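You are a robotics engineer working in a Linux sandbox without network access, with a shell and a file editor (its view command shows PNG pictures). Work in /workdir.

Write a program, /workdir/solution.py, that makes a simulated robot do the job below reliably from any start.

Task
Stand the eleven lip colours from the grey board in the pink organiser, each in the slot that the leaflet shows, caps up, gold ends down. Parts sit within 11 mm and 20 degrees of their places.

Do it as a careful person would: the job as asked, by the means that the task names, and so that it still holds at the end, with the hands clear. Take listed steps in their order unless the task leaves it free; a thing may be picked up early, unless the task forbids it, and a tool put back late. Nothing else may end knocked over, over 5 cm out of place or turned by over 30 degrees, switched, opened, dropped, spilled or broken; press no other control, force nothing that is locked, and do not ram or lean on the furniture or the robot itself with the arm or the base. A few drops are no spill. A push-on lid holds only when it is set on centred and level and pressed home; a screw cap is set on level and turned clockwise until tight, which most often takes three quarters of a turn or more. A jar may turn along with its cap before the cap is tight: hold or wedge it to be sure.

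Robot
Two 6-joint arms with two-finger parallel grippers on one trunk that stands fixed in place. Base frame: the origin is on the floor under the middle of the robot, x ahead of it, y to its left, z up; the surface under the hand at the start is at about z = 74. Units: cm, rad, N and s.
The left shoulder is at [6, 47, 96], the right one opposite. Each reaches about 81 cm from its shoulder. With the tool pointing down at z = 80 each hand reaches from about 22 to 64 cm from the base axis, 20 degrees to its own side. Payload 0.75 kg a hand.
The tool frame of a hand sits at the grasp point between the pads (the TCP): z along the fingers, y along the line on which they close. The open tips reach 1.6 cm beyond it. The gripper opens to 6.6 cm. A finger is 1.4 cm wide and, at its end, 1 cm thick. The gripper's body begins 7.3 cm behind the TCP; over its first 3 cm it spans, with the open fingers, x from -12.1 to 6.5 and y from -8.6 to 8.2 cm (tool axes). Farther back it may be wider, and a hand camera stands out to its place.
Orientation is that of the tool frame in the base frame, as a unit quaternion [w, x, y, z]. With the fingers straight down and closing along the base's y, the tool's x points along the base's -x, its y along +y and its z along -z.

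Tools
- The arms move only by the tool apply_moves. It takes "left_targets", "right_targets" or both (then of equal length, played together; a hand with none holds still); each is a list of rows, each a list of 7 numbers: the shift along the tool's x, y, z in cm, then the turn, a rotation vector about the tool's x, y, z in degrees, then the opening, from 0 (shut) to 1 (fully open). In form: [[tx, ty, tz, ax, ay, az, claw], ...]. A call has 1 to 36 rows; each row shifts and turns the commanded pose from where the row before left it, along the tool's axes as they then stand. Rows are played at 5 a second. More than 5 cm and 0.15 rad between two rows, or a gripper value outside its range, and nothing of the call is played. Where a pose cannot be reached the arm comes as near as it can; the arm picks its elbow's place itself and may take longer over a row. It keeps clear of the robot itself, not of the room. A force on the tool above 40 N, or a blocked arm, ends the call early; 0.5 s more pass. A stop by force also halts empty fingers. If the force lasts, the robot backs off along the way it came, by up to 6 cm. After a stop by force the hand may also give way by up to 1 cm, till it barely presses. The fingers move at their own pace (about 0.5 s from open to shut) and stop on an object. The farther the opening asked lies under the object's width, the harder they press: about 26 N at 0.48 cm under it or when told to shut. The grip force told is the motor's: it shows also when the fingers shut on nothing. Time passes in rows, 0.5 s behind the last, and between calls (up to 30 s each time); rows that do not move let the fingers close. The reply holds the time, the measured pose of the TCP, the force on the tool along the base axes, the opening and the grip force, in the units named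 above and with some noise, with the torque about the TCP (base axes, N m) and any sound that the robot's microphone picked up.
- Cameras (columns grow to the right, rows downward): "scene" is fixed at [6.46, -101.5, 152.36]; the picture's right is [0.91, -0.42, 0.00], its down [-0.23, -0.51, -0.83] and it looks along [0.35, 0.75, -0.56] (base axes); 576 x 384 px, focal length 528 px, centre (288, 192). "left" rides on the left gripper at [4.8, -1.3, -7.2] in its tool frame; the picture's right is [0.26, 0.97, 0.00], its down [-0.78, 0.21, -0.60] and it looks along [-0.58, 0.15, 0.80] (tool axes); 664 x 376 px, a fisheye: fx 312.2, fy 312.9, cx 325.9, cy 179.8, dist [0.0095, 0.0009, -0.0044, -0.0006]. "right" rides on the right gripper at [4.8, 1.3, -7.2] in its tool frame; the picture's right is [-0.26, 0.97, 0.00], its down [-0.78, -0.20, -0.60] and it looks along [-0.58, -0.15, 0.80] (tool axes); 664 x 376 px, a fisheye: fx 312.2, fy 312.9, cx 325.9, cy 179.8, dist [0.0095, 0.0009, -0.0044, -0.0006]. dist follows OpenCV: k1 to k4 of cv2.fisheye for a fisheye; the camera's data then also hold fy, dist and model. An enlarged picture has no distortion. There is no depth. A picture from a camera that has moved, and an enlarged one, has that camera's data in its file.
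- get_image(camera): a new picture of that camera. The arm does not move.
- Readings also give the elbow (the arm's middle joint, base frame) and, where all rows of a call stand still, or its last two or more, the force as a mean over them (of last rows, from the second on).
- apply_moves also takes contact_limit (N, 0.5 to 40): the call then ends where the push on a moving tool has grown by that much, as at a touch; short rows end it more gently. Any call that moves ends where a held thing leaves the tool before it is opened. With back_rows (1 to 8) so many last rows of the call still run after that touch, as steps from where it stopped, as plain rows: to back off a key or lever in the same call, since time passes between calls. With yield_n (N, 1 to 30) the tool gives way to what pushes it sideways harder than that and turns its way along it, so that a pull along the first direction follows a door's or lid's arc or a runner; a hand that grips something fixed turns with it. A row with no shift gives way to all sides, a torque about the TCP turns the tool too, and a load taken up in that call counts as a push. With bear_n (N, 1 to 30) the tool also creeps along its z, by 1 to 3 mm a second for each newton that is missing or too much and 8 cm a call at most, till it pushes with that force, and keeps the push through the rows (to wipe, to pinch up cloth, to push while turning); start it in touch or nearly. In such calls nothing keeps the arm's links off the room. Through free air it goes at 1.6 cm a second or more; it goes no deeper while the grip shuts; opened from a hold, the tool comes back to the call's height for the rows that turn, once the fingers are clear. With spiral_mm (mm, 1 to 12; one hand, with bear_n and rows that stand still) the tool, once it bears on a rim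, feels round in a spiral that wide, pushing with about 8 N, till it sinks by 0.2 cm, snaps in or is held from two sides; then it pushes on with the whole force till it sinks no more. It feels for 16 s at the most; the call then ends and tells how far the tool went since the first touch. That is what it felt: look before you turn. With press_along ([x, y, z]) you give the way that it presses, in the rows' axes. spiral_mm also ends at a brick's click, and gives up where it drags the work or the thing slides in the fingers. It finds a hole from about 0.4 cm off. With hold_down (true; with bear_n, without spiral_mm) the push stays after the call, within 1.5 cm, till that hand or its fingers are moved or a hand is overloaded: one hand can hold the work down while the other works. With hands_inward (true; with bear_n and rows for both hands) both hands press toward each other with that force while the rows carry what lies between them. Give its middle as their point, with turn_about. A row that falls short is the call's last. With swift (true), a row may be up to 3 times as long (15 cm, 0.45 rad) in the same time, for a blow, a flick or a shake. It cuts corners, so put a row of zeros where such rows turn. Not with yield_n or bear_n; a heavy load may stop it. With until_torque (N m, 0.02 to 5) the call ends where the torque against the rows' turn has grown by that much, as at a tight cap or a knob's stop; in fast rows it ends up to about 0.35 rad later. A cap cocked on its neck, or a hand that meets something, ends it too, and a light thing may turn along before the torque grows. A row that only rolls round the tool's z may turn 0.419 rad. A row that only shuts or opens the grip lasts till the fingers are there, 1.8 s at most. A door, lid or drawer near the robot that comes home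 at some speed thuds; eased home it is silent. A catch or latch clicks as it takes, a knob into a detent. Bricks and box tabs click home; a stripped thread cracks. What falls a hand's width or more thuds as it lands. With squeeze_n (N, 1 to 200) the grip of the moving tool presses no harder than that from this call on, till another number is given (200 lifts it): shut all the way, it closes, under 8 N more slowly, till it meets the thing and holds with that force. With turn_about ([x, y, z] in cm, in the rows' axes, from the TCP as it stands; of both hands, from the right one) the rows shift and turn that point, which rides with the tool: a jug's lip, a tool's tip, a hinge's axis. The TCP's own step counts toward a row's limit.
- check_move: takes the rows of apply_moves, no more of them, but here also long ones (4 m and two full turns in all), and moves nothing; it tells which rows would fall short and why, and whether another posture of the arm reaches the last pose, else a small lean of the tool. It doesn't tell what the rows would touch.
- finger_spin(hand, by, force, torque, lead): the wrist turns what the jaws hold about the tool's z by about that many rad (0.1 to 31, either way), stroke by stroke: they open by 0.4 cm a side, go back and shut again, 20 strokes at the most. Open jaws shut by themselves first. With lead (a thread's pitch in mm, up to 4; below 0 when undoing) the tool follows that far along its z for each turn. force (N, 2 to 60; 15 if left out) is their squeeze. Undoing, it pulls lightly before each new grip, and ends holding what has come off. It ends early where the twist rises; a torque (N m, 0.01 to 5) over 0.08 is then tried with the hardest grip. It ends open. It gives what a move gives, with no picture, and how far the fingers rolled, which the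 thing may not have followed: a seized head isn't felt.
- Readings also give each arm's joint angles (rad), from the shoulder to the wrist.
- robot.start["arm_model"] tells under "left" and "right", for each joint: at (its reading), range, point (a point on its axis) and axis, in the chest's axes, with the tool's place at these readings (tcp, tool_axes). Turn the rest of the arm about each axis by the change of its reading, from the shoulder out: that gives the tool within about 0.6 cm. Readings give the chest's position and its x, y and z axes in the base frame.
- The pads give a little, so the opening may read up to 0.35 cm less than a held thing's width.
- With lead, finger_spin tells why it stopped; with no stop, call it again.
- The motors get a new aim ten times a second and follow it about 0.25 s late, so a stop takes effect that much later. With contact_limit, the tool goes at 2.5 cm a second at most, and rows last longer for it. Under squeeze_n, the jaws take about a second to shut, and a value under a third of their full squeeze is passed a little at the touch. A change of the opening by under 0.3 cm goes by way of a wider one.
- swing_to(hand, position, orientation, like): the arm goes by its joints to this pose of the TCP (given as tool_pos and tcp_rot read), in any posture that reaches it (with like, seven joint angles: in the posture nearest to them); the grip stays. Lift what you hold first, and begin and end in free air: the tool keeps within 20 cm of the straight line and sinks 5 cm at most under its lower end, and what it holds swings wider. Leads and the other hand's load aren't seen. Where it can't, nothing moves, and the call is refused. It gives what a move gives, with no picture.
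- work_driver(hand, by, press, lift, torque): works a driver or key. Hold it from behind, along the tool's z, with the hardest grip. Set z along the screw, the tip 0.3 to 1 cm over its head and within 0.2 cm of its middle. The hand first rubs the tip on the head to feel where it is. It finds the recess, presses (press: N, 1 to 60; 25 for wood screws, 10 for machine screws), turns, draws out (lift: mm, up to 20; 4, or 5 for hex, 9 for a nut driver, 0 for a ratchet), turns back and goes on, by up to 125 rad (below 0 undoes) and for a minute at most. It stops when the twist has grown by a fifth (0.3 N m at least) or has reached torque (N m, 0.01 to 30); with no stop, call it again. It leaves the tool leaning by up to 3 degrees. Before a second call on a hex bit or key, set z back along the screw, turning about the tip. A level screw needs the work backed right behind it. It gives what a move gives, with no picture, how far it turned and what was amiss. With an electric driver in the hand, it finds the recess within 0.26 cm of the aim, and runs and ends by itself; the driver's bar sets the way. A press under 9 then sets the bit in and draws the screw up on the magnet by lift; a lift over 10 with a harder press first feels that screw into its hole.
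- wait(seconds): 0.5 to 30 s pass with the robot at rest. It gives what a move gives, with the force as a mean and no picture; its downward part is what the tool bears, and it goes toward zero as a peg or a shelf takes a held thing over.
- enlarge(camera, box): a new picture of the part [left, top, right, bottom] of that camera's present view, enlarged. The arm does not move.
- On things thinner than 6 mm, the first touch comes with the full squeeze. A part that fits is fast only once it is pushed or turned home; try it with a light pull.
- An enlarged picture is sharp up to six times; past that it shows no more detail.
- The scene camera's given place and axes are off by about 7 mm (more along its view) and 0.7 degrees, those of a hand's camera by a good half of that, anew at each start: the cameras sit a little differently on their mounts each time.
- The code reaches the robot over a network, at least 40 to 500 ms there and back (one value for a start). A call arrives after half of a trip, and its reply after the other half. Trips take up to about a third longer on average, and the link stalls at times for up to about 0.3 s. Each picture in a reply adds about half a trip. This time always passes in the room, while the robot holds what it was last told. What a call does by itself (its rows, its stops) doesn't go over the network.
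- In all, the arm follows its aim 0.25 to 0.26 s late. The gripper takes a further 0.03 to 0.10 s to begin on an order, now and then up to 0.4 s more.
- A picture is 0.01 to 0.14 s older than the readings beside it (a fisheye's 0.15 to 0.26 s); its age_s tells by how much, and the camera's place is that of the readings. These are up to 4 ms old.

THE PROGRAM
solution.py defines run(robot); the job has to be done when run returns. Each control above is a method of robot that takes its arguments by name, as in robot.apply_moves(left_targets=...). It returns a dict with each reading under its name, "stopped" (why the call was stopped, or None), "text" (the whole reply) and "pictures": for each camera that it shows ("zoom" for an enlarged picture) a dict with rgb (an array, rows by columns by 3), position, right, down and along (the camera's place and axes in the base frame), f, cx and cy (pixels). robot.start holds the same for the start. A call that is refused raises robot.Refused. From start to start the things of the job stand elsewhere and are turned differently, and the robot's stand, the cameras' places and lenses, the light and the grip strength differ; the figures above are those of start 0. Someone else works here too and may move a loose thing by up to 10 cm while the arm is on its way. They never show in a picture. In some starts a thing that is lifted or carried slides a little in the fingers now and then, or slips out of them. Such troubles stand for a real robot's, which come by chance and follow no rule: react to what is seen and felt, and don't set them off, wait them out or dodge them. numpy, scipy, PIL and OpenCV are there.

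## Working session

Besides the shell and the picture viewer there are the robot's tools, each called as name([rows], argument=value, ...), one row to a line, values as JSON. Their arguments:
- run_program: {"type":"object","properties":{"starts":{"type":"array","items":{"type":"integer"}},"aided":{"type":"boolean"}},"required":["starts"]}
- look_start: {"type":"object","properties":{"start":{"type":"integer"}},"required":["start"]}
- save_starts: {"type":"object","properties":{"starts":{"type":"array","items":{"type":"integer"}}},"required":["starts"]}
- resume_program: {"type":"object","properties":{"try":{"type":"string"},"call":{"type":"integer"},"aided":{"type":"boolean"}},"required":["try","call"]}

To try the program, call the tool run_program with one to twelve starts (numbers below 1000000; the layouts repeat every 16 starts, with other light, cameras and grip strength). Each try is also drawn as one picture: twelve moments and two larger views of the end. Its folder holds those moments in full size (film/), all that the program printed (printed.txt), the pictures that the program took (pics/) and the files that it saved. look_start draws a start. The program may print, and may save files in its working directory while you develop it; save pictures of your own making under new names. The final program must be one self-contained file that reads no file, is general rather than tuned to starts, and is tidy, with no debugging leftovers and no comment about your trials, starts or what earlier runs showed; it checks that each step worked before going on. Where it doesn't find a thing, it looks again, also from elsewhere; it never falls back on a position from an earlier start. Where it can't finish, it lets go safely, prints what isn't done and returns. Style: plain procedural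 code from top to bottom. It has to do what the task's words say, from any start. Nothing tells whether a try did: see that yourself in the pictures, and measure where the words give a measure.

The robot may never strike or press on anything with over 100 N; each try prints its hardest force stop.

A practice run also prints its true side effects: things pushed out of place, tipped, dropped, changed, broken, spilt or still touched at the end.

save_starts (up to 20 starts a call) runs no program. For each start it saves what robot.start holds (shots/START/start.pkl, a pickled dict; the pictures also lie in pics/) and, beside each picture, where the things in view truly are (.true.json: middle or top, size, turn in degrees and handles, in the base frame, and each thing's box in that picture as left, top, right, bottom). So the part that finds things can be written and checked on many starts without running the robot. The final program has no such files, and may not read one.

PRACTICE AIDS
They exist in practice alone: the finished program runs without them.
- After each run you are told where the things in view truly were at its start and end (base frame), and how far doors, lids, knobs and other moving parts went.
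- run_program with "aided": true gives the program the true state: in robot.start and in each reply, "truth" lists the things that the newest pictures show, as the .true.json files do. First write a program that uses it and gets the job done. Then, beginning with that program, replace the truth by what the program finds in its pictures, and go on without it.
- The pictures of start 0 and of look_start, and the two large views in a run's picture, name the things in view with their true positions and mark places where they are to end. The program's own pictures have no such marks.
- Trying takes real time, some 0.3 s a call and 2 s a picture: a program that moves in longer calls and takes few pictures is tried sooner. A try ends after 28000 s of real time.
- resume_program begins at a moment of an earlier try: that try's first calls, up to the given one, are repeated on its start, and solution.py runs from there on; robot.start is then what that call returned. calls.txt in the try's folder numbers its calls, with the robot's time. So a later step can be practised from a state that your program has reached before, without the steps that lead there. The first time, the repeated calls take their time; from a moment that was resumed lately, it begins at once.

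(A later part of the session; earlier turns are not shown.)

```bash
cd /workdir; cat src/a_kin.py src/b_parts.py
```

```text
"""Stand eleven lip colours in the stepped organiser, as its leaflet shows.

Each part is taken by its cap with slanted fingers, turned upright and lowered into its slot. A part that cannot be
taken like that where it lies is first laid down somewhere better. The arms are calibrated against the organiser's
rims, as their own cameras see them. All that is known of the world is kept in the dict w.
"""
import cv2
import numpy as np
from scipy.spatial.transform import Rotation

# ---------------------------------------------------------------- geometry and kinematics
HANDS = ("right", "left")
SIDE = {"right": 1, "left": -1}
X, Y, Z = 0, 1, 2
UP = np.array([0.0, 0.0, 1.0])
JOINT_LOW = np.array([-3.054, -1.815, 0.035, -3.054, -1.833, -3.054])
JOINT_HIGH = np.array([3.054, 1.222, 3.107, 3.054, 2.199, 3.054])
JOINT_MARGIN = np.array([0.1, 0.045, 0.5, 0.12, 0.2, 0.12])
UPPER_ARM = np.array([5.955, 0.0, 30.0])
FOREARM, HAND_LENGTH = 30.0, 20.0
WRIST_TO_TOOL = np.array([[0.0, 0.0, 1.0], [0.0, 1.0, 0.0], [-1.0, 0.0, 0.0]])
FULL_OPENING = 6.6


def norm(v):
    return np.linalg.norm(v, axis=-1)


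def unit(v):
    return v / (norm(v)[..., None] + 1e-12)


def rot(axis, angle):
    """Rotation about a coordinate axis; for an array of angles, an array of matrices."""
    i, j = (axis + 1) % 3, (axis + 2) % 3
    R = np.zeros(np.shape(angle) + (3, 3))
    R[..., axis, axis] = 1
    R[..., i, i] = R[..., j, j] = np.cos(angle)
    R[..., j, i] = np.sin(angle)
    R[..., i, j] = -np.sin(angle)
    return R


def rot_vec(v):
    return cv2.Rodrigues(np.asarray(v, float))[0]


def vec_of(R):
    return Rotation.from_matrix(R).as_rotvec()


def heading(angle):
    return rot(Z, angle)[..., X]


def heading_of(v):
    return np.arctan2(v[..., Y], v[..., X])


def placed(points, p, R):
    """Points given in a frame, for one pose of that frame or an array of poses."""
    return p[..., None, :] + points @ np.swapaxes(R, -1, -2)


def grid(*axes):
    return np.stack(np.meshgrid(*axes, indexing="ij"), -1).reshape(-1, len(axes))


def shoulder(hand):
    return np.array([6.0, -47.0 * SIDE[hand], 96.0])


def forward(hand, q):
    """Place and axes of the tool at the six joint angles q."""
    s, q = SIDE[hand], np.transpose(q)
    waist = rot(Z, s * q[0])
    forearm = waist @ rot(Y, q[1] + q[2] - np.pi / 2)
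    wrist = shoulder(hand) + waist @ rot(Y, q[1]) @ UPPER_ARM + FOREARM * forearm[..., X]
    R = forearm @ rot(X, s * q[3]) @ rot(Y, q[4]) @ rot(X, s * q[5]) @ WRIST_TO_TOOL
    return wrist + HAND_LENGTH * R[..., Z], R


def inverse(hand, p, R):
    """Joint angles (elbow up, wrist not flipped) for a tool pose; beyond the arm's length the elbow is straight."""
    s = SIDE[hand]
    wrist = p - HAND_LENGTH * R[..., Z] - shoulder(hand)
    a, b = norm(UPPER_ARM), FOREARM
    d = np.clip(norm(wrist), 5, a + b - 1e-3)
    turn, rise = heading_of(wrist), np.arcsin(unit(wrist)[..., Z])
    lift = np.arctan2(UPPER_ARM[Z], UPPER_ARM[X]) - rise - np.arccos((a * a + d * d - b * b) / (2 * a * d))
    pitch = np.arccos((b * b + d * d - a * a) / (2 * b * d)) - rise
    M = rot(Y, -pitch) @ rot(Z, -turn) @ R @ WRIST_TO_TOOL.T
    return np.stack([s * turn, lift, pitch - lift + np.pi / 2, s * np.arctan2(M[..., 1, 0], -M[..., 2, 0]),
                     np.arccos(np.clip(M[..., 0, 0], -1, 1)), s * np.arctan2(M[..., 0, 1], M[..., 0, 2])], -1)


def strain(hand, p, R):
    """What a pose costs the arm: 0 if easy, more if stretched or with a straight wrist, infinite out of range."""
    q = inverse(hand, p, R)
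    elbow, bend, rolls = q[..., 2], q[..., 4], np.abs(q[..., [3, 5]])
    inside = np.all((q > JOINT_LOW + JOINT_MARGIN) & (q < JOINT_HIGH - JOINT_MARGIN), -1) & (bend > 0.28)
    cost = np.maximum(0.9 - elbow, 0) + 3 * np.maximum(q[..., 1] - 1.1, 0) + np.maximum(0.5 - bend, 0) + np.maximum(rolls - [2.4, 2.75], 0).sum(-1)
    return np.where(inside, 0.5 * cost, np.inf)


def robust_fit(miss, x, mean, covariance, noise, tolerance):
    """Values near the mean that make miss(x) small, where misses beyond the tolerance count little; and their covariance."""
    prior = np.linalg.inv(covariance)
    for _ in range(3):
        r = miss(x)
        J = np.column_stack([(miss(x + step) - r) / 1e-4 for step in 1e-4 * np.eye(len(x))])
        weight = 1 / (1 + (r / tolerance) ** 2) / noise ** 2
        information = prior + J.T @ (J * weight[:, None])
        x = x - np.linalg.solve(information, J.T @ (weight * r) + prior @ (x - mean))
    return x, np.linalg.inv(information)


# ---------------------------------------------------------------- the things of the job
PITCH, WALL, SLOT_DEPTH = 2.7, 0.3, 3.0
RIM = (3.4, 4.6, 5.8)  # rim heights of the front, middle and back row
BOARD_HALF = np.array([14.5, 29.0])
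# length, radius, length of the lower part (coloured body or gold end), where the cap begins, row
KINDS = {"gloss": (10.6, 0.9, 6.9, 7.2, 2), "tint": (8.8, 0.9, 5.65, 5.95, 1), "lipstick": (7.5, 1.0, 3.0, 3.0, 0)}
# The leaflet's steps; each row from left to right, seen from the low front.
LEAFLET = (("gloss", ("red", "yellow", "purple", "green")),
           ("tint", ("blue", "orange", "pink", "teal")),
           ("lipstick", ("black", "white", None, "brown")))
# w["estimate"] holds, for each arm, the errors of its joints and of its camera's mount, then the organiser's pose.
ARM_ERRORS = {"right": slice(0, 12), "left": slice(12, 24)}
ORGANISER = slice(24, 28)


def leaflet_parts():
    """One record a lip colour: 'foot' is its lower end, 'axis' points from there to the cap."""
    parts = []
    for kind, colours in LEAFLET:
        length, radius, lower, cap, row = KINDS[kind]
        for column, colour in enumerate(colours):
            if colour:
                paint = {"gloss": (colour, "white"), "tint": (colour, "black"), "lipstick": ("gold", colour)}[kind]
                parts.append(dict(name=f"{colour} {kind}", kind=kind, length=length, radius=radius, lower=lower,
                                  cap=cap, paint=paint, row=row, column=column, state="lost", foot=None, axis=None))
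    return parts


def middle(part):
    return part["foot"] + part["axis"] * part["length"] / 2


def organiser_pose(w):
    pose = w["estimate"][ORGANISER]
    return pose[:3], rot(Z, pose[3])


def board_height(w):
    return w["estimate"][ORGANISER][Z]


def slot_mouth(w, part):
    """Middle of the part's slot at the height of its rim."""
    place, R = organiser_pose(w)
    return place + R @ [(part["column"] - 1.5) * PITCH, (part["row"] - 1) * PITCH, RIM[part["row"]]]


def stood(w, part):
    """A copy of the part that stands in its slot."""
    return dict(part, state="standing", foot=slot_mouth(w, part) - SLOT_DEPTH * UP, axis=UP)


def on_board(w, points):
    """Points in the board's axes: x away from the robot, y to the left, z above the felt."""
    x, y, turn = w["board"]
    return (points - [x, y, board_height(w)]) @ rot(Z, turn)


def from_board(w, points):
    x, y, turn = w["board"]
    return points @ rot(Z, -turn) + [x, y, board_height(w)]


# ---------------------------------------------------------------- clearance
def box_points(low, high, step):
    points = grid(*[np.linspace(a, b, int(np.ceil((b - a) / step)) + 1) for a, b in zip(low, high)])
    return points[np.any((points == low) | (points == high), axis=1)]


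def finger_section(z):
    """Extent of a finger at z in the tool frame: least x, greatest x, thickness."""
    return (np.interp(z, [-7.3, -4.7, 1.6], [-2.9, -3.15, -0.6]),
            np.interp(z, [-7.3, -4.8, -3.5, 1.6], [2.0, 2.5, 1.5, 0.6]),
            np.interp(z, [-4.0, 1.6], [2.7, 0.7]))


def finger_points(gap):
    points = []
    for z in (1.6, 0.8, 0, -0.8, -1.8, -3, -4.5, -6):
        low, high, thick = finger_section(z)
        points += [(x, side * (gap / 2 + y), z) for x in np.linspace(low, high, 3) for y in (0, thick) for side in (1, -1)]
    return np.array(points)


BODY = np.vstack([box_points([-3.6, -8.4, -10.5], [2.9, 8.4, -7.3], 2.2),  # the bar that carries the fingers
                  box_points([3.6, -2.6, -9.6], [6.3, 2.6, -7.2], 2.7),  # the hand camera
                  box_points([-3.5, -3.5, -24], [3.5, 3.5, -11], 4.4),  # motor and wrist
                  [(x, y, z) for y in (-2.2, 0, 2.2) for x, z in  # the bracket on the other side
                   ((-12.1, -12.1), (-10.9, -9.9), (-9, -10.7), (-7.1, -11.3), (-5, -11), (-8.4, -14))]])


def rod_points(part):
    return part["foot"][..., None, :] + np.linspace(0, part["length"], 9)[:, None] * part["axis"][..., None, :]


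def rod_distance(points, part):
    d = points - middle(part)
    along = d @ part["axis"]
    across = np.sqrt(np.maximum((d * d).sum(-1) - along ** 2, 0)) - part["radius"]
    along = np.abs(along) - part["length"] / 2
    return np.minimum(np.maximum(across, along), 0) + np.hypot(np.maximum(across, 0), np.maximum(along, 0))


def organiser_distance(w, points):
    place, R = organiser_pose(w)
    local = (points - place) @ R
    nearest = np.inf
    for row, height in enumerate(RIM):
        d = np.abs(local - [0, (row - 1) * PITCH, 0]) - [2 * PITCH + WALL / 2, (PITCH + WALL) / 2, height]
        nearest = np.minimum(nearest, norm(np.maximum(d, 0)) + np.minimum(d.max(-1), 0))
    return nearest


def room_distance(w, points):
    """Distance to the robot's platform, and to the space kept for the leaflet behind the board and the things beside it."""
    platform = np.maximum(points[:, X] - 17.5, points[:, Z] - 84.3)
    x, y, z = on_board(w, points).T
    leaflet = np.maximum((BOARD_HALF[X] + 4 + 0.7 * z - x) * 0.82, z - 27)
    left = np.maximum(BOARD_HALF[Y] + 4.5 - y, z - 9 - np.clip(y - BOARD_HALF[Y] - 4.5, 0, 7))
    right = np.maximum(BOARD_HALF[Y] + 5 + y, z - 4)
    return np.min([platform, leaflet, left, right], 0)


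def clearance(w, points, but=None):
    """Distance from each point to the nearest thing but the board and the given part; true up to 4 cm."""
    flat = points.reshape(-1, 3)
    nearest = room_distance(w, flat)

    def within(corners, margin):
        index = np.flatnonzero(flat[:, Z] < corners[:, Z].max() + margin)
        for axis in (Y, X):
            value = flat[index, axis]
            index = index[(value > corners[:, axis].min() - margin) & (value < corners[:, axis].max() + margin)]
        return index

    near = within(organiser_pose(w)[0][None], 11)
    nearest[near] = np.minimum(nearest[near], organiser_distance(w, flat[near]))
    for part in w["parts"]:
        if part["state"] in ("lying", "standing") and not (but and part["name"] == but["name"]):
            near = within(rod_points(part), 5)
            nearest[near] = np.minimum(nearest[near], rod_distance(flat[near], part))
    return nearest.reshape(points.shape[:-1])


def hand_clearance(w, p, R, gap, but=None):
    """Least room round the fingers, and round the rest of the hand, which must also clear the board."""
    body = placed(BODY, p, R)
    return (clearance(w, placed(finger_points(gap), p, R), but).min(-1),
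            np.minimum(clearance(w, body), body[..., Z] - board_height(w)).min(-1))
```

```bash
cd /workdir; cat src/c_move.py src/d_cam.py
```

```text
# ---------------------------------------------------------------- moving
# Friction makes each joint rest short of its command, by about this much after a move down and after a move up its range.
USUAL_LAG = np.array([[-0.002, -0.026, -0.010, -0.003, -0.005, -0.003], [0.002, 0.013, 0.003, 0.003, 0.005, 0.004]])
LAG_SPREAD = np.array([0.012, 0.035, 0.025, 0.015, 0.015, 0.015])
PARKED = np.array([0.55, -0.55, 2.05, 0.0, 1.6, 0.0])


def pose_read(reply, hand):
    w, x, y, z = reply[hand + "_tcp_rot"]
    return np.array(reply[hand + "_tool_pos"]), Rotation.from_quat([x, y, z, w]).as_matrix()


def note(w, reply):
    for hand in HANDS:
        w[hand].update(q=inverse(hand, *pose_read(reply, hand)), gap=reply[hand + "_gripper_width"],
                       force=np.array(reply[hand + "_wrist_force"]))
    return reply


def tool_pose(w, hand, q=None):
    """Where the tool truly is at these joint readings, or at the last ones."""
    return forward(hand, (w[hand]["q"] if q is None else q) + w["estimate"][ARM_ERRORS[hand]][:6])


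def joints_for(w, hand, p, R):
    return inverse(hand, p, R) - w["estimate"][ARM_ERRORS[hand]][:6]


def rest(w, hand):
    """Command the pose in which the arm is, so that the command is known again."""
    arm = w[hand]
    p, R = forward(hand, arm["q"])
    x, y, z, s = Rotation.from_matrix(R).as_quat()
    arm["command"] = arm["q"].copy()
    note(w, w["robot"].swing_to(hand=hand, position=p.tolist(), orientation=[s, x, y, z],
                                like=np.insert(arm["q"], 2, 0).tolist()))


def rows_through(hand, commands, opening, pace):
    rows = []
    for a, b in zip(commands, commands[1:]):
        p, R = forward(hand, np.linspace(a, b, 6))
        length, turn = norm(np.diff(p, axis=0)).sum(), norm(vec_of(np.swapaxes(R[:-1], 1, 2) @ R[1:])).sum()
        if np.any(a != b):
            p, R = forward(hand, np.linspace(a, b, 2 + int(max(length / pace, turn / 0.125, np.abs(b - a).max() / 0.14))))
            rows += [[*(R[i].T @ (p[i + 1] - p[i])), *np.degrees(vec_of(R[i].T @ R[i + 1])), opening] for i in range(len(p) - 1)]
    return np.array(rows).tolist()


def follow(w, hand, path, pace=3.5):
    """Move through joint readings, commanding each joint ahead by its lag. False if the move was stopped."""
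    arm = w[hand]
    path = np.vstack([arm["q"], path])
    commands, going = [arm["command"]], np.zeros(6)
    for a, b in zip(path, path[1:]):
        moves = np.abs(b - a) > 2e-4
        lag = np.where(b > a, arm["lag"][1], arm["lag"][0])
        turns_back = moves & (np.sign(b - a) != going) & ((a + lag - commands[-1]) * np.sign(b - a) > 0.004)
        commands.append(np.where(turns_back, a + lag, commands[-1]))
        commands.append(np.clip(np.where(moves, b + lag, commands[-1]), JOINT_LOW + 0.02, JOINT_HIGH - 0.02))
        going = np.where(moves, np.sign(b - a), going)
    rows = rows_through(hand, commands, arm["opening"], pace)
    for first in range(0, len(rows), 36):
        reply = note(w, w["robot"].apply_moves(**{hand + "_targets": rows[first:first + 36]}))
        if reply["stopped"] or "out of reach" in reply["text"]:
            rest(w, hand)
            return False
    if np.abs(arm["q"] - path[-1]).max() > 0.12:
        rest(w, hand)
        return False
    arm["command"] = commands[-1]
    for side, way in enumerate((-1, 1)):
        seen = np.clip(arm["command"] - arm["q"], USUAL_LAG[side] - LAG_SPREAD, USUAL_LAG[side] + LAG_SPREAD)
        arm["lag"][side] = np.where(going == way, seen, arm["lag"][side])
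    return True


def line(w, hand, start, end):
    """Joint readings along the straight way from one tool pose to another."""
    turn = vec_of(end[1] @ start[1].T)
    shares = np.linspace(0, 1, 2 + int(max(norm(end[0] - start[0]) / 2.5, norm(turn) / 0.1)))[1:, None]
    return joints_for(w, hand, start[0] + shares * (end[0] - start[0]), Rotation.from_rotvec(shares * turn).as_matrix() @ start[1])


def shift(w, hand, step, pace=2.0):
    p, R = tool_pose(w, hand)
    return follow(w, hand, line(w, hand, (p, R), (p + step, R)), pace)


def nudge(w, hand, point, target):
    """Bring a point of the tool to the target with the arm's first three joints; the wrist stays as it is."""
    q = w[hand]["q"].copy()
    for _ in range(3):
        p, R = tool_pose(w, hand, q + 1e-4 * np.eye(6)[:4] * [1, 1, 1, 0, 0, 0])
        at = p + R @ point
        q[:3] += np.linalg.solve((at[:3] - at[3]).T / 1e-4, target - at[3])
    return follow(w, hand, q, 1.5)


def set_gap(w, hand, gap):
    arm = w[hand]
    arm["opening"] = gap / FULL_OPENING
    note(w, w["robot"].apply_moves(**{hand + "_targets": [[0, 0, 0, 0, 0, 0, arm["opening"]]]}))


def path_clearance(w, hand, path):
    """Least room round the hand and what it holds, at many points along a path of joint readings."""
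    arm = w[hand]
    dense = np.vstack([np.linspace(a, b, 2 + int(np.abs(b - a).max() / 0.04)) for a, b in zip(path, path[1:])])
    p, R = tool_pose(w, hand, dense)
    outline = [finger_points(arm["gap"]), BODY]
    if arm["held"]:
        outline.append(rod_points(arm["held"]))
    points = placed(np.vstack(outline), p, R)
    return np.minimum(clearance(w, points), points[..., Z] - board_height(w)).min(-1)


def travel(w, hand, goal):
    """Go to joint readings by a way that keeps clear of things: direct, or up and over. False if it did not get there."""
    ends = np.array([w[hand]["q"], goal])
    p, R = tool_pose(w, hand, ends)
    inward = unit((shoulder(hand) - p) * [1, 1, 0])
    best = None
    for rise, arch, draw_in in ((0, 0, 0), (4, 0, 0), (4, 5, 0), (8, 4, 3), (12, 6, 6), (16, 8, 10)):
        raised = joints_for(w, hand, p + rise * UP + draw_in * inward, R)
        between = raised.mean(0)
        between[1] -= arch / 50
        path = np.array([ends[0], raised[0], between, raised[1], ends[1]] if rise else ends)
        if rise and (np.any(raised[:, 2] < 0.45) or np.any(raised[:, 4] < 0.2) or np.abs(raised - ends).max() > 1.2
                     or np.any((raised < JOINT_LOW + 0.05) | (raised > JOINT_HIGH - 0.05))):
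            continue
        room = path_clearance(w, hand, path)
        spare = room.min() - min(3.0, room[0] - 0.2, room[-1] - 0.2)
        if not best or spare > best[0]:
            best = (spare, path)
        if spare >= 0:
            break
    return follow(w, hand, best[1][1:])


def park(w, hand):
    if np.abs(w[hand]["q"] - PARKED).max() > 0.1:
        travel(w, hand, PARKED)


def use(w, hand):
    """Get the other hand out of this one's way."""
    park(w, HANDS[1 - HANDS.index(hand)])


# ---------------------------------------------------------------- cameras
def camera_mount(hand):
    return np.array([4.83, 1.28 * SIDE[hand], -7.235])


def picture_axes(picture):
    return np.column_stack([picture[name] for name in ("right", "down", "along")])


def camera_pose(w, hand, q, errors=None):
    """Where the hand's camera truly is at these joint readings."""
    errors = w["estimate"][ARM_ERRORS[hand]] if errors is None else errors
    p, R = forward(hand, q + errors[:6])
    return p + R @ (camera_mount(hand) + errors[9:12]), R @ w[hand]["camera_axes"] @ rot_vec(errors[6:9])


def aim(w, view):
    view["position"], view["axes"] = camera_pose(w, view["hand"], view["q"])
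    return view


def pixels(lens, local):
    """Pixels of points given in the camera's axes."""
    sideways, depth = local[..., :2], local[..., 2:]
    if lens.get("model") != "fisheye":
        return sideways / np.maximum(depth, 0.1) * lens["f"] + [lens["cx"], lens["cy"]]
    radius = norm(sideways)[..., None] + 1e-9
    angle = np.arctan2(radius, depth)
    bent = angle * np.polyval([*lens["dist"][::-1], 1], np.minimum(angle, 1.3) ** 2)
    return sideways / radius * bent * [lens["f"], lens["fy"]] + [lens["cx"], lens["cy"]]


def project(view, points):
    return pixels(view, (points - view["position"]) @ view["axes"])


def take_view(w, hand, point=None, half_box=None):
    """A picture from the hand's camera; with a point, the enlarged part round it."""
    arm = w[hand]
    if point is None:
        picture = w["robot"].get_image(camera=hand)["pictures"][hand]
    else:
        position, axes = camera_pose(w, hand, arm["q"])
        size = np.array(arm["lens"]["rgb"].shape[1::-1])
        centre = np.clip(pixels(arm["lens"], (point - position) @ axes), half_box, size - half_box).astype(int)
        box = np.concatenate([centre - half_box, centre + half_box]).tolist()
        picture = w["robot"].enlarge(camera=hand, box=box)["pictures"]["zoom"]
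    R = picture_axes(picture) @ arm["camera_axes"].T
    arm["q"] = inverse(hand, picture["position"] - arm["camera_offset"] - R @ camera_mount(hand), R)
    return aim(w, dict(picture, hand=hand, q=arm["q"], gap=arm["gap"]))


def sample(image, at):
    """The image at these pixels; not a number outside it."""
    flat = at.reshape(len(at), -1, 2).astype(np.float32)
    values = cv2.remap(image, flat, None, cv2.INTER_LINEAR, borderValue=(np.nan,) * 3)
    return values.reshape(at.shape[:-1] + image.shape[2:])


def in_picture(view, points, margin=4):
    at = project(view, points)
    return np.all((at > margin) & (at < np.array(view["rgb"].shape[1::-1]) - margin), -1)


def behind_fingers(w, view, points):
    """Which points the hand's own fingers, or the part between them, hide from its camera."""
    p, R = tool_pose(w, view["hand"], view["q"])
    eye, local = (view["position"] - p) @ R, (points - p) @ R
    ray = unit(local - eye)
    hidden = np.zeros(points.shape[:-1], bool)
    for z in np.arange(-4.8, 1.9, 0.6):
        way = (z - eye[Z]) / np.maximum(ray[..., Z], 1e-3)
        x, y = eye[X] + way * ray[..., X], np.abs(eye[Y] + way * ray[..., Y]) - view["gap"] / 2
        low, high, thick = finger_section(z)
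        hidden |= (local[..., Z] > z) & (x > low - 0.1) & (x < high + 0.1) & (y > -0.08) & (y < thick + 0.1)
    return hidden


def behind_things(w, view, points, but=None):
    """Which points the organiser or a part hides from the camera."""
    ray = points[:, None] + unit(view["position"] - points)[:, None] * np.arange(0.7, 14, 0.6)[:, None]
    hidden = organiser_distance(w, ray).min(1) < -0.05
    for part in w["parts"]:
        if part["state"] != "lost" and not (but and part["name"] == but["name"]):
            hidden |= rod_distance(ray, part).min(1) < (0.35 if part["state"] == "standing" else 0.15)
    return hidden


def viewpoints(w, hand, point, distance, tilts=(0, 15, 30)):
    """Joint readings that aim the camera at the point from this distance, and the cost of each."""
    tilt, bearing, roll = np.radians(grid(tilts, np.arange(0, 360, 45), np.arange(0, 360, 30))).T
    axes = rot(Z, bearing) @ rot(Y, np.pi - tilt) @ rot(Z, roll) @ rot(X, np.radians(-12))  # clear of the fingers
    R = axes @ w[hand]["camera_axes"].T
    p = point - distance * (rot(Z, bearing) @ rot(Y, np.pi - tilt))[..., Z] - R @ camera_mount(hand)
    cost = strain(hand, p, R) + tilt
    p, R, cost = p[cost < np.inf], R[cost < np.inf], cost[cost < np.inf]
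    free = np.minimum(*hand_clearance(w, p, R, w[hand]["gap"])) > 3.5
    return joints_for(w, hand, p[free], R[free]), cost[free]


def look_at(w, hand, point, distance):
    """A picture of the point from above, or None if this hand cannot get one."""
    use(w, hand)
    q, cost = viewpoints(w, hand, point, distance, (0, 15, 30, 45))
    if not len(q):
        return None
    travel(w, hand, q[np.argmin(cost + 0.1 * np.abs(q - w[hand]["q"]).max(1))])
    return take_view(w, hand)


def top_view(view, image, height, area, scale):
    """The image as seen from above on a level plane over the area (x0, y0, x1, y1); rows go along x. Also the points."""
    x, y = np.arange(area[0], area[2], 1 / scale), np.arange(area[1], area[3], 1 / scale)
    points = grid(x, y, [height]).reshape(len(x), len(y), 3)
    return sample(image, project(view, points)), points


def blur(image, sigma):
    return cv2.GaussianBlur(image, (0, 0), sigma)
```

```bash
cd /workdir; cat src/e_org.py src/y_start.py dev/hook.py dev/t_survey.py tools/lib.py tools/pics.py tools/build.sh
```

```text
# ---------------------------------------------------------------- finding the organiser, and calibrating against it
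WORK_AREA = (22, -42, 74, 38)
ARM_DOUBT = np.r_[np.radians([0.8, 0.8, 0.8, 3, 3, 3, 0.5, 0.5, 0.5]), 0.35, 0.35, 0.35]
ARM_DRIFT = np.r_[np.radians([0.02, 0.02, 0.02, 0.05, 0.05, 0.05]), np.zeros(6)]
VIEW_DOUBT = np.r_[np.radians([0.12] * 3), [0.025] * 3]  # of a single picture's pose


def rim_model():
    """Points on the middle of the organiser's rims, with the direction of the rim at each and its row."""
    shares = (0.23, 0.41, 0.59, 0.77)
    rims = [((i - 2 + t) * PITCH, (j - 1.5) * PITCH, RIM[min(j, 2)], 1, 0, 0) for j in range(4) for i in range(4) for t in shares]
    rims += [((i - 2) * PITCH, (j - 1.5 + t) * PITCH, RIM[j], 0, 1, 0) for j in range(3) for i in range(5) for t in shares]
    return np.hsplit(np.array(rims), 2)


RIM_POINTS, RIM_WAYS = rim_model()


def log_brightness(view):
    return np.log(view["rgb"].astype(np.float32).mean(2) + 10)


def ridge_image(brightness, per_cm):
    """High on thin bright bands, such as the rims."""
    return np.clip(blur(brightness, 0.13 * per_cm) - blur(brightness, 0.42 * per_cm), -0.15, 0.15)


def find_rims(view, brightness, points, ways, reach):
    """Pixel of the rim near each point, searched across it; the direction across; and how plain the rim is there."""
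    at = project(view, points)
    along = project(view, points + 0.2 * ways) - at
    across = unit(along)[:, ::-1] * [-1, 1]
    half = np.abs(((project(view, points + WALL / 2 * np.cross(UP, ways)) - at) * across).sum(1))[:, None]
    steps = np.arange(-reach, reach + 0.01, 0.5)

    def level(offset):
        centre = at[:, None] + (steps + offset)[..., None] * across[:, None]
        return np.mean([sample(brightness, centre + k * along[:, None]) for k in (-1, -0.5, 0, 0.5, 1)], 0)

    rise, fall = level(1.2 - half) - level(-1.2 - half), level(half - 1.2) - level(half + 1.2)
    offset, strength = peaks(np.minimum(rise, fall) + 0.3 * (rise + fall), steps)
    return at + offset[:, None] * across, across, strength


def peaks(scores, steps):
    """Place and height of the maximum in each row of scores."""
    scores = np.nan_to_num(scores)
    rows, best = np.arange(len(scores)), np.argmax(scores[:, 1:-1], 1) + 1
    before, top, after = scores[rows, best - 1], scores[rows, best], scores[rows, best + 1]
    return steps[best] + (steps[1] - steps[0]) * np.clip((before - after) / (2 * (before - 2 * top + after) - 1e-9), -1, 1), top


def fit_organiser(w, view):
    """Fit the estimate to the rims in a view. Gives (share of the rims in view that were found, estimate, covariance)."""
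    hand = view["hand"]
    mean = np.r_[w["estimate"], np.zeros(6)]
    covariance = np.diag(np.r_[np.zeros(28), VIEW_DOUBT ** 2])
    covariance[:28, :28] = w["covariance"]

    def posed(x):
        position, axes = camera_pose(w, hand, view["q"], x[ARM_ERRORS[hand]])
        camera = dict(view, position=position + x[31:34], axes=axes @ rot_vec(x[28:31]))
        return camera, x[ORGANISER][:3], rot(Z, x[ORGANISER][3])

    def seen_at(x, points):
        camera, place, R = posed(x)
        return project(camera, placed(points, place, R))

    camera, place, R = posed(mean)
    points = placed(RIM_POINTS, place, R)
    open_to_view = in_picture(camera, points) & ~behind_fingers(w, camera, points) & ~behind_things(w, camera, points)
    if open_to_view.sum() < 20:
        return 0, w["estimate"], w["covariance"]
    model, ways = RIM_POINTS[open_to_view], RIM_WAYS[open_to_view]
    per_cm = norm(seen_at(mean, model + 0.1 * ways) - seen_at(mean, model)).mean() / 0.1
    brightness = log_brightness(view)

    # Slide and turn the whole pattern over the picture, as far as the estimate is in doubt.
    expected = seen_at(mean, model)
    slope = np.array([(seen_at(mean + step, model[:1]) - expected[:1])[0] / 1e-4 for step in 1e-4 * np.eye(34)])
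    doubt = np.clip(3 * np.sqrt(np.diag(slope.T @ covariance @ slope).max()) / per_cm, 0.9, 6)
    slides = grid(*[np.arange(-doubt, doubt + 0.01, 0.15)] * 2) * per_cm
    ridges = ridge_image(brightness, per_cm)
    best = (-np.inf, expected)
    for turn in np.radians(np.arange(-4, 5) * min(2.5, doubt)):
        turned = seen_at(mean, model @ rot(Z, turn))[None] + slides[:, None]
        match = np.nan_to_num(sample(ridges, turned)).mean(1)
        if match.max() > best[0]:
            best = (match.max(), turned[match.argmax()])
    x, _ = robust_fit(lambda x: (seen_at(x, model[::5]) - best[1][::5]).ravel(), mean, mean, covariance, 0.1 * per_cm, 1e3)

    brightness = blur(brightness, 0.8)
    for reach in np.array([0.55, 0.35, 0.2, 0.15]) * per_cm:
        camera, place, R = posed(x)
        found, across, strength = find_rims(camera, brightness, placed(model, place, R), ways @ R.T, max(reach, 2.5))
        plain = strength > 0.08
        if plain.sum() < 12:
            return 0, w["estimate"], w["covariance"]

        def miss(x):
            return ((seen_at(x, model[plain]) - found[plain]) * across[plain]).sum(1)

        x, spread = robust_fit(miss, x, mean, covariance, 0.05 * per_cm, reach / 5)
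    hits = np.zeros(len(model), bool)
    hits[plain] = np.abs(miss(x)) < max(0.8, 0.05 * per_cm)
    share = min(hits[ways[:, axis] == 1].sum() / (np.sum(ways[:, axis] == 1) + 2) for axis in (X, Y))
    return share, x[:28], spread[:28, :28]


def accept(w, view, estimate, covariance):
    w["estimate"], w["covariance"] = estimate, covariance
    aim(w, view)
    for part in w["parts"]:
        if part["state"] == "standing":
            part.update(stood(w, part))


def sight_organiser(w, view, may_have_moved=0.01):
    """Improve the estimate with a view of the organiser. False if it is not seen where it is expected."""
    drift = np.zeros(28)
    drift[ARM_ERRORS[view["hand"]]] = ARM_DRIFT
    drift[ORGANISER] = may_have_moved * np.array([1, 1, 0, 0.15])
    w["covariance"] = w["covariance"] + np.diag(drift ** 2)
    share, estimate, covariance = fit_organiser(w, view)
    if share > 0.45:
        accept(w, view, estimate, covariance)
    return share > 0.45


def search_organiser(w, view):
    """Look for the pattern of rims all over a view, in every heading. True if it is found."""
    scale, half = 5, 38
    brightness = log_brightness(view)
    ridges = []
    for height in RIM:
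        top, points = top_view(view, brightness, board_height(w) + height, WORK_AREA, scale)
        ridges.append(np.nan_to_num(ridge_image(top, 1.3 * scale)))
    guesses = []
    for turn in np.radians(np.arange(0, 360, 5)):
        match = 0
        for height, image in zip(RIM, ridges):
            cells = np.round(RIM_POINTS[RIM_POINTS[:, Z] == height] @ rot(Z, -turn) * scale).astype(int) + half
            pattern = np.zeros((2 * half + 1,) * 2, np.float32)
            pattern[cells[:, X], cells[:, Y]] = 1
            match = match + cv2.filter2D(image, -1, pattern, borderType=cv2.BORDER_CONSTANT)
        guesses.append((match.max(), *points.reshape(-1, 3)[match.argmax(), :2], turn))
    guesses = [guess for i, guess in enumerate(guesses) if guess[0] >= max(guesses[i - 1][0], guesses[(i + 1) % len(guesses)][0])]
    covariance = w["covariance"].copy()
    loose = [24, 25, 27]
    covariance[loose, :] = covariance[:, loose] = 0
    covariance[loose, loose] = 4, 4, 0.03
    fits = []
    for _, x, y, turn in sorted(guesses, reverse=True)[:4]:
        trial = dict(w, estimate=np.r_[w["estimate"][:24], x, y, board_height(w), turn], covariance=covariance)
        trial["parts"] = [stood(trial, part) for part in w["parts"] if part["state"] == "standing"]
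        fits.append(fit_organiser(trial, view))
    share, estimate, covariance = max(fits, key=lambda fit: fit[0])
    if share > 0.55:
        accept(w, view, estimate, covariance)
    return share > 0.55


def locate_organiser(w):
    """Find the organiser afresh, from one place after another, and confirm it from above. True if that worked."""
    for hand, x, y in (("right", 45, -5), ("left", 45, 3), ("right", 45, -17), ("left", 45, 15), ("right", 36, -5), ("left", 54, 0)):
        view = look_at(w, hand, np.array([x, y, board_height(w) + 4]), 31)
        if view and search_organiser(w, view):
            view = look_at(w, hand, organiser_pose(w)[0] + 4.5 * UP, 25)
            if view and search_organiser(w, view):
                return True
    return False


def calibrate(w, hand):
    """Sight the organiser from postures as unlike each other as may be. True if enough sightings worked."""
    use(w, hand)
    visited, sighted = [], 0
    for distance in (25, 19, 23, 18, 22, 18, 21, 19, 24, 20):
        q, cost = viewpoints(w, hand, organiser_pose(w)[0] + 4.5 * UP, distance, (0, 20, 35, 48) if sighted else (0, 20))
        if not len(q):
            continue
        novelty = np.min([norm((q - old) * [2, 2, 2, 1, 2, 0.6]) for old in visited], 0) if visited else -cost
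        visited.append(q[np.argmax(novelty - 0.25 * np.abs(q - w[hand]["q"]).max(1) - 0.3 * cost)])
        travel(w, hand, visited[-1])
        view = take_view(w, hand)
        sighted += sight_organiser(w, view) or search_organiser(w, view)
        if sighted == 7:
            break
    return sighted >= 4


# ---------------------------------------------------------------- the job
def begin(robot):
    w = dict(robot=robot, parts=leaflet_parts(), board=np.array([47.0, -3.0, 0.0]))
    w["estimate"] = np.r_[np.zeros(24), 45, -3, 74.8, 0]
    w["covariance"] = np.diag(np.r_[ARM_DOUBT, ARM_DOUBT, 10, 10, 0.3, 3] ** 2)
    for hand in HANDS:
        p, R = pose_read(robot.start, hand)
        picture = robot.start["pictures"][hand]
        w[hand] = dict(lens=picture, camera_axes=R.T @ picture_axes(picture), lag=USUAL_LAG.copy(), opening=1.0, held=None,
                       camera_offset=picture["position"] - p - R @ camera_mount(hand))
    note(w, robot.start)
    for hand in HANDS:
        rest(w, hand)
    return w


# ================= development only
import pickle as _pk, time as _tm, copy as _cp
_D = dict(views=[], calls=[], notes=[], n=0)
_LOGF = open("log.txt", "w")
def say(*a):
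    print(f"[{_D['n']}]", *[np.round(x, 2) if isinstance(x, (np.ndarray, float, np.floating)) else x for x in a], file=_LOGF, flush=True)
def _lite(w):
    return _cp.deepcopy({k: ({a: b for a, b in v.items() if a != "lens"} if k in HANDS else v) for k, v in w.items() if k != "robot"})
class _Proxy:
    def __init__(s, r): s.r = r; s.start = r.start; s.Refused = r.Refused
    def __getattr__(s, name):
        def call(**k):
            try: out = getattr(s.r, name)(**k)
            except s.r.Refused as e:
                say("REFUSED", name, e); raise
            _D["n"] += 1
            _D["calls"].append(dict(n=_D["n"], name=name, k=k, r={a: b for a, b in out.items() if a not in ("pictures",)}))
            if out.get("truth"): _D["truth"] = {**_D.get("truth", {}), **{t["name"]: t for t in (out["truth"]["things"] if isinstance(out["truth"], dict) else out["truth"])}}
            if out.get("stopped"): say("STOPPED", out["stopped"])
            if "out of reach" in out.get("text", ""): say("SHORT", [l for l in out["text"].split("\n") if "out of reach" in l])
            snd = [l for l in out.get("text", "").split("\n") if "sound" in l.lower() or "heard" in l.lower()]
            if snd: say("SOUND", snd)
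            return out
        return call
_take_view = take_view
def take_view(w, *a, **k):
    v = _take_view(w, *a, **k); v["n"] = _D["n"]
    _D["views"].append(dict(n=_D["n"], view={a: b for a, b in v.items() if a != "rgb"}, w=_lite(w), zoom=v.get("model") != "fisheye", truth=_cp.deepcopy(_D.get("truth"))))
    return v
def _spy(name, show):
    f = globals().get(name)
    if f is None: return
    def g(*a, **k):
        t = _tm.process_time(); out = f(*a, **k); say(name, *show(a, out), f"{_tm.process_time()-t:.1f}s"); return out
    globals()[name] = g
_spy("fit_organiser", lambda a, o: (float(o[0]), o[1][24:27], float(np.degrees(o[1][27]))))
_spy("calibrate", lambda a, o: (a[1], o, np.degrees(a[0]["estimate"][ARM_ERRORS[a[1]]][:9]), a[0]["estimate"][ARM_ERRORS[a[1]]][9:]))
_run = run
def run(robot):
    try: _run(_Proxy(robot))
    finally:
        _D["start"] = {k: v for k, v in robot.start.items()}
        _pk.dump(_D, open("data.pkl", "wb"))

def run(robot):
    w = begin(robot)
    use(w, "right")
    ok = locate_organiser(w); say("located", ok)
    if not ok: return
    for hand in HANDS:
        calibrate(w, hand)
        s = SIDE[hand]
        for x, y in ((47, -4 - 12 * s), (40, -4 - 22 * s), (54, -4 - 22 * s)):
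            v = look_at(w, hand, np.array([x, y, 75.7]), 29)
            say("survey", hand, x, y, v is not None)
    _D["final"] = _lite(w)
    print(np.round(w["estimate"][24:27], 2), np.degrees(w["estimate"][27]))
import glob,pickle,sys,json,time
exec(''.join(open(f).read() for f in sorted(glob.glob('/workdir/src/*.py'))),globals())
np.set_printoptions(precision=2,suppress=True,linewidth=200)
def load(run):
    run=glob.glob(f'/workdir/runs/{int(run):03d}_*')[0] if str(run).isdigit() else run
    D=pickle.load(open(run+'/data.pkl','rb'));D['dir']=run;D['V']={v['n']:v for v in D['views']}
    F=sorted((f for f in glob.glob(run+'/pics/*.png') if not f.split('/')[-1].startswith('000_')),key=lambda f:int(f.split('/')[-1].split('_')[0]))
    for v,f in zip(D['views'],F[len(F)-len(D['views']):]): v['file']=f
    return D
def view_of(D,n,w=None):
    import copy
    v=D['V'][n];view=dict(v['view']);w=copy.deepcopy(w or v['w'])
    view['rgb']=cv2.imread(v['file'])[...,::-1].copy()
    for h in HANDS: w[h]['lens']=D['start']['pictures'][h]
    return w,aim(w,view)
def save(name,rgb): cv2.imwrite(name,np.ascontiguousarray(np.clip(np.nan_to_num(rgb),0,255).astype(np.uint8)[...,::-1]))
def sheet(name,ims,cols):
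    h=max(i.shape[0] for i in ims);wd=max(i.shape[1] for i in ims)
    out=np.zeros((h*((len(ims)+cols-1)//cols),wd*cols,3),np.float32)
    for k,i in enumerate(ims): out[k//cols*h:k//cols*h+i.shape[0],k%cols*wd:k%cols*wd+i.shape[1]]=i if i.ndim==3 else i[...,None]
    save(name,out)
import sys;sys.path.insert(0,'/workdir/tools')
from lib import *
# pics.py RUN cols scale n... -> /tmp/m.png
D=load(sys.argv[1]);ims=[]
for n in map(int,sys.argv[4:]):
    im=cv2.resize(view_of(D,n)[1]['rgb'],None,fx=float(sys.argv[3]),fy=float(sys.argv[3]),interpolation=cv2.INTER_AREA);cv2.putText(im,str(n),(4,18),0,.6,(255,255,0),2);ims.append(im)
sheet('/tmp/m.png',ims,int(sys.argv[2]))
#!/bin/bash
# usage: build.sh            -> final program;  build.sh dev [extra.py] -> with logging hooks
cd /workdir
if [ "$1" = dev ]; then cat src/*.py $2 dev/hook.py > solution.py; else cat src/*.py > solution.py; fi
python -c "import ast;ast.parse(open('solution.py').read())" && wc -l solution.py
```

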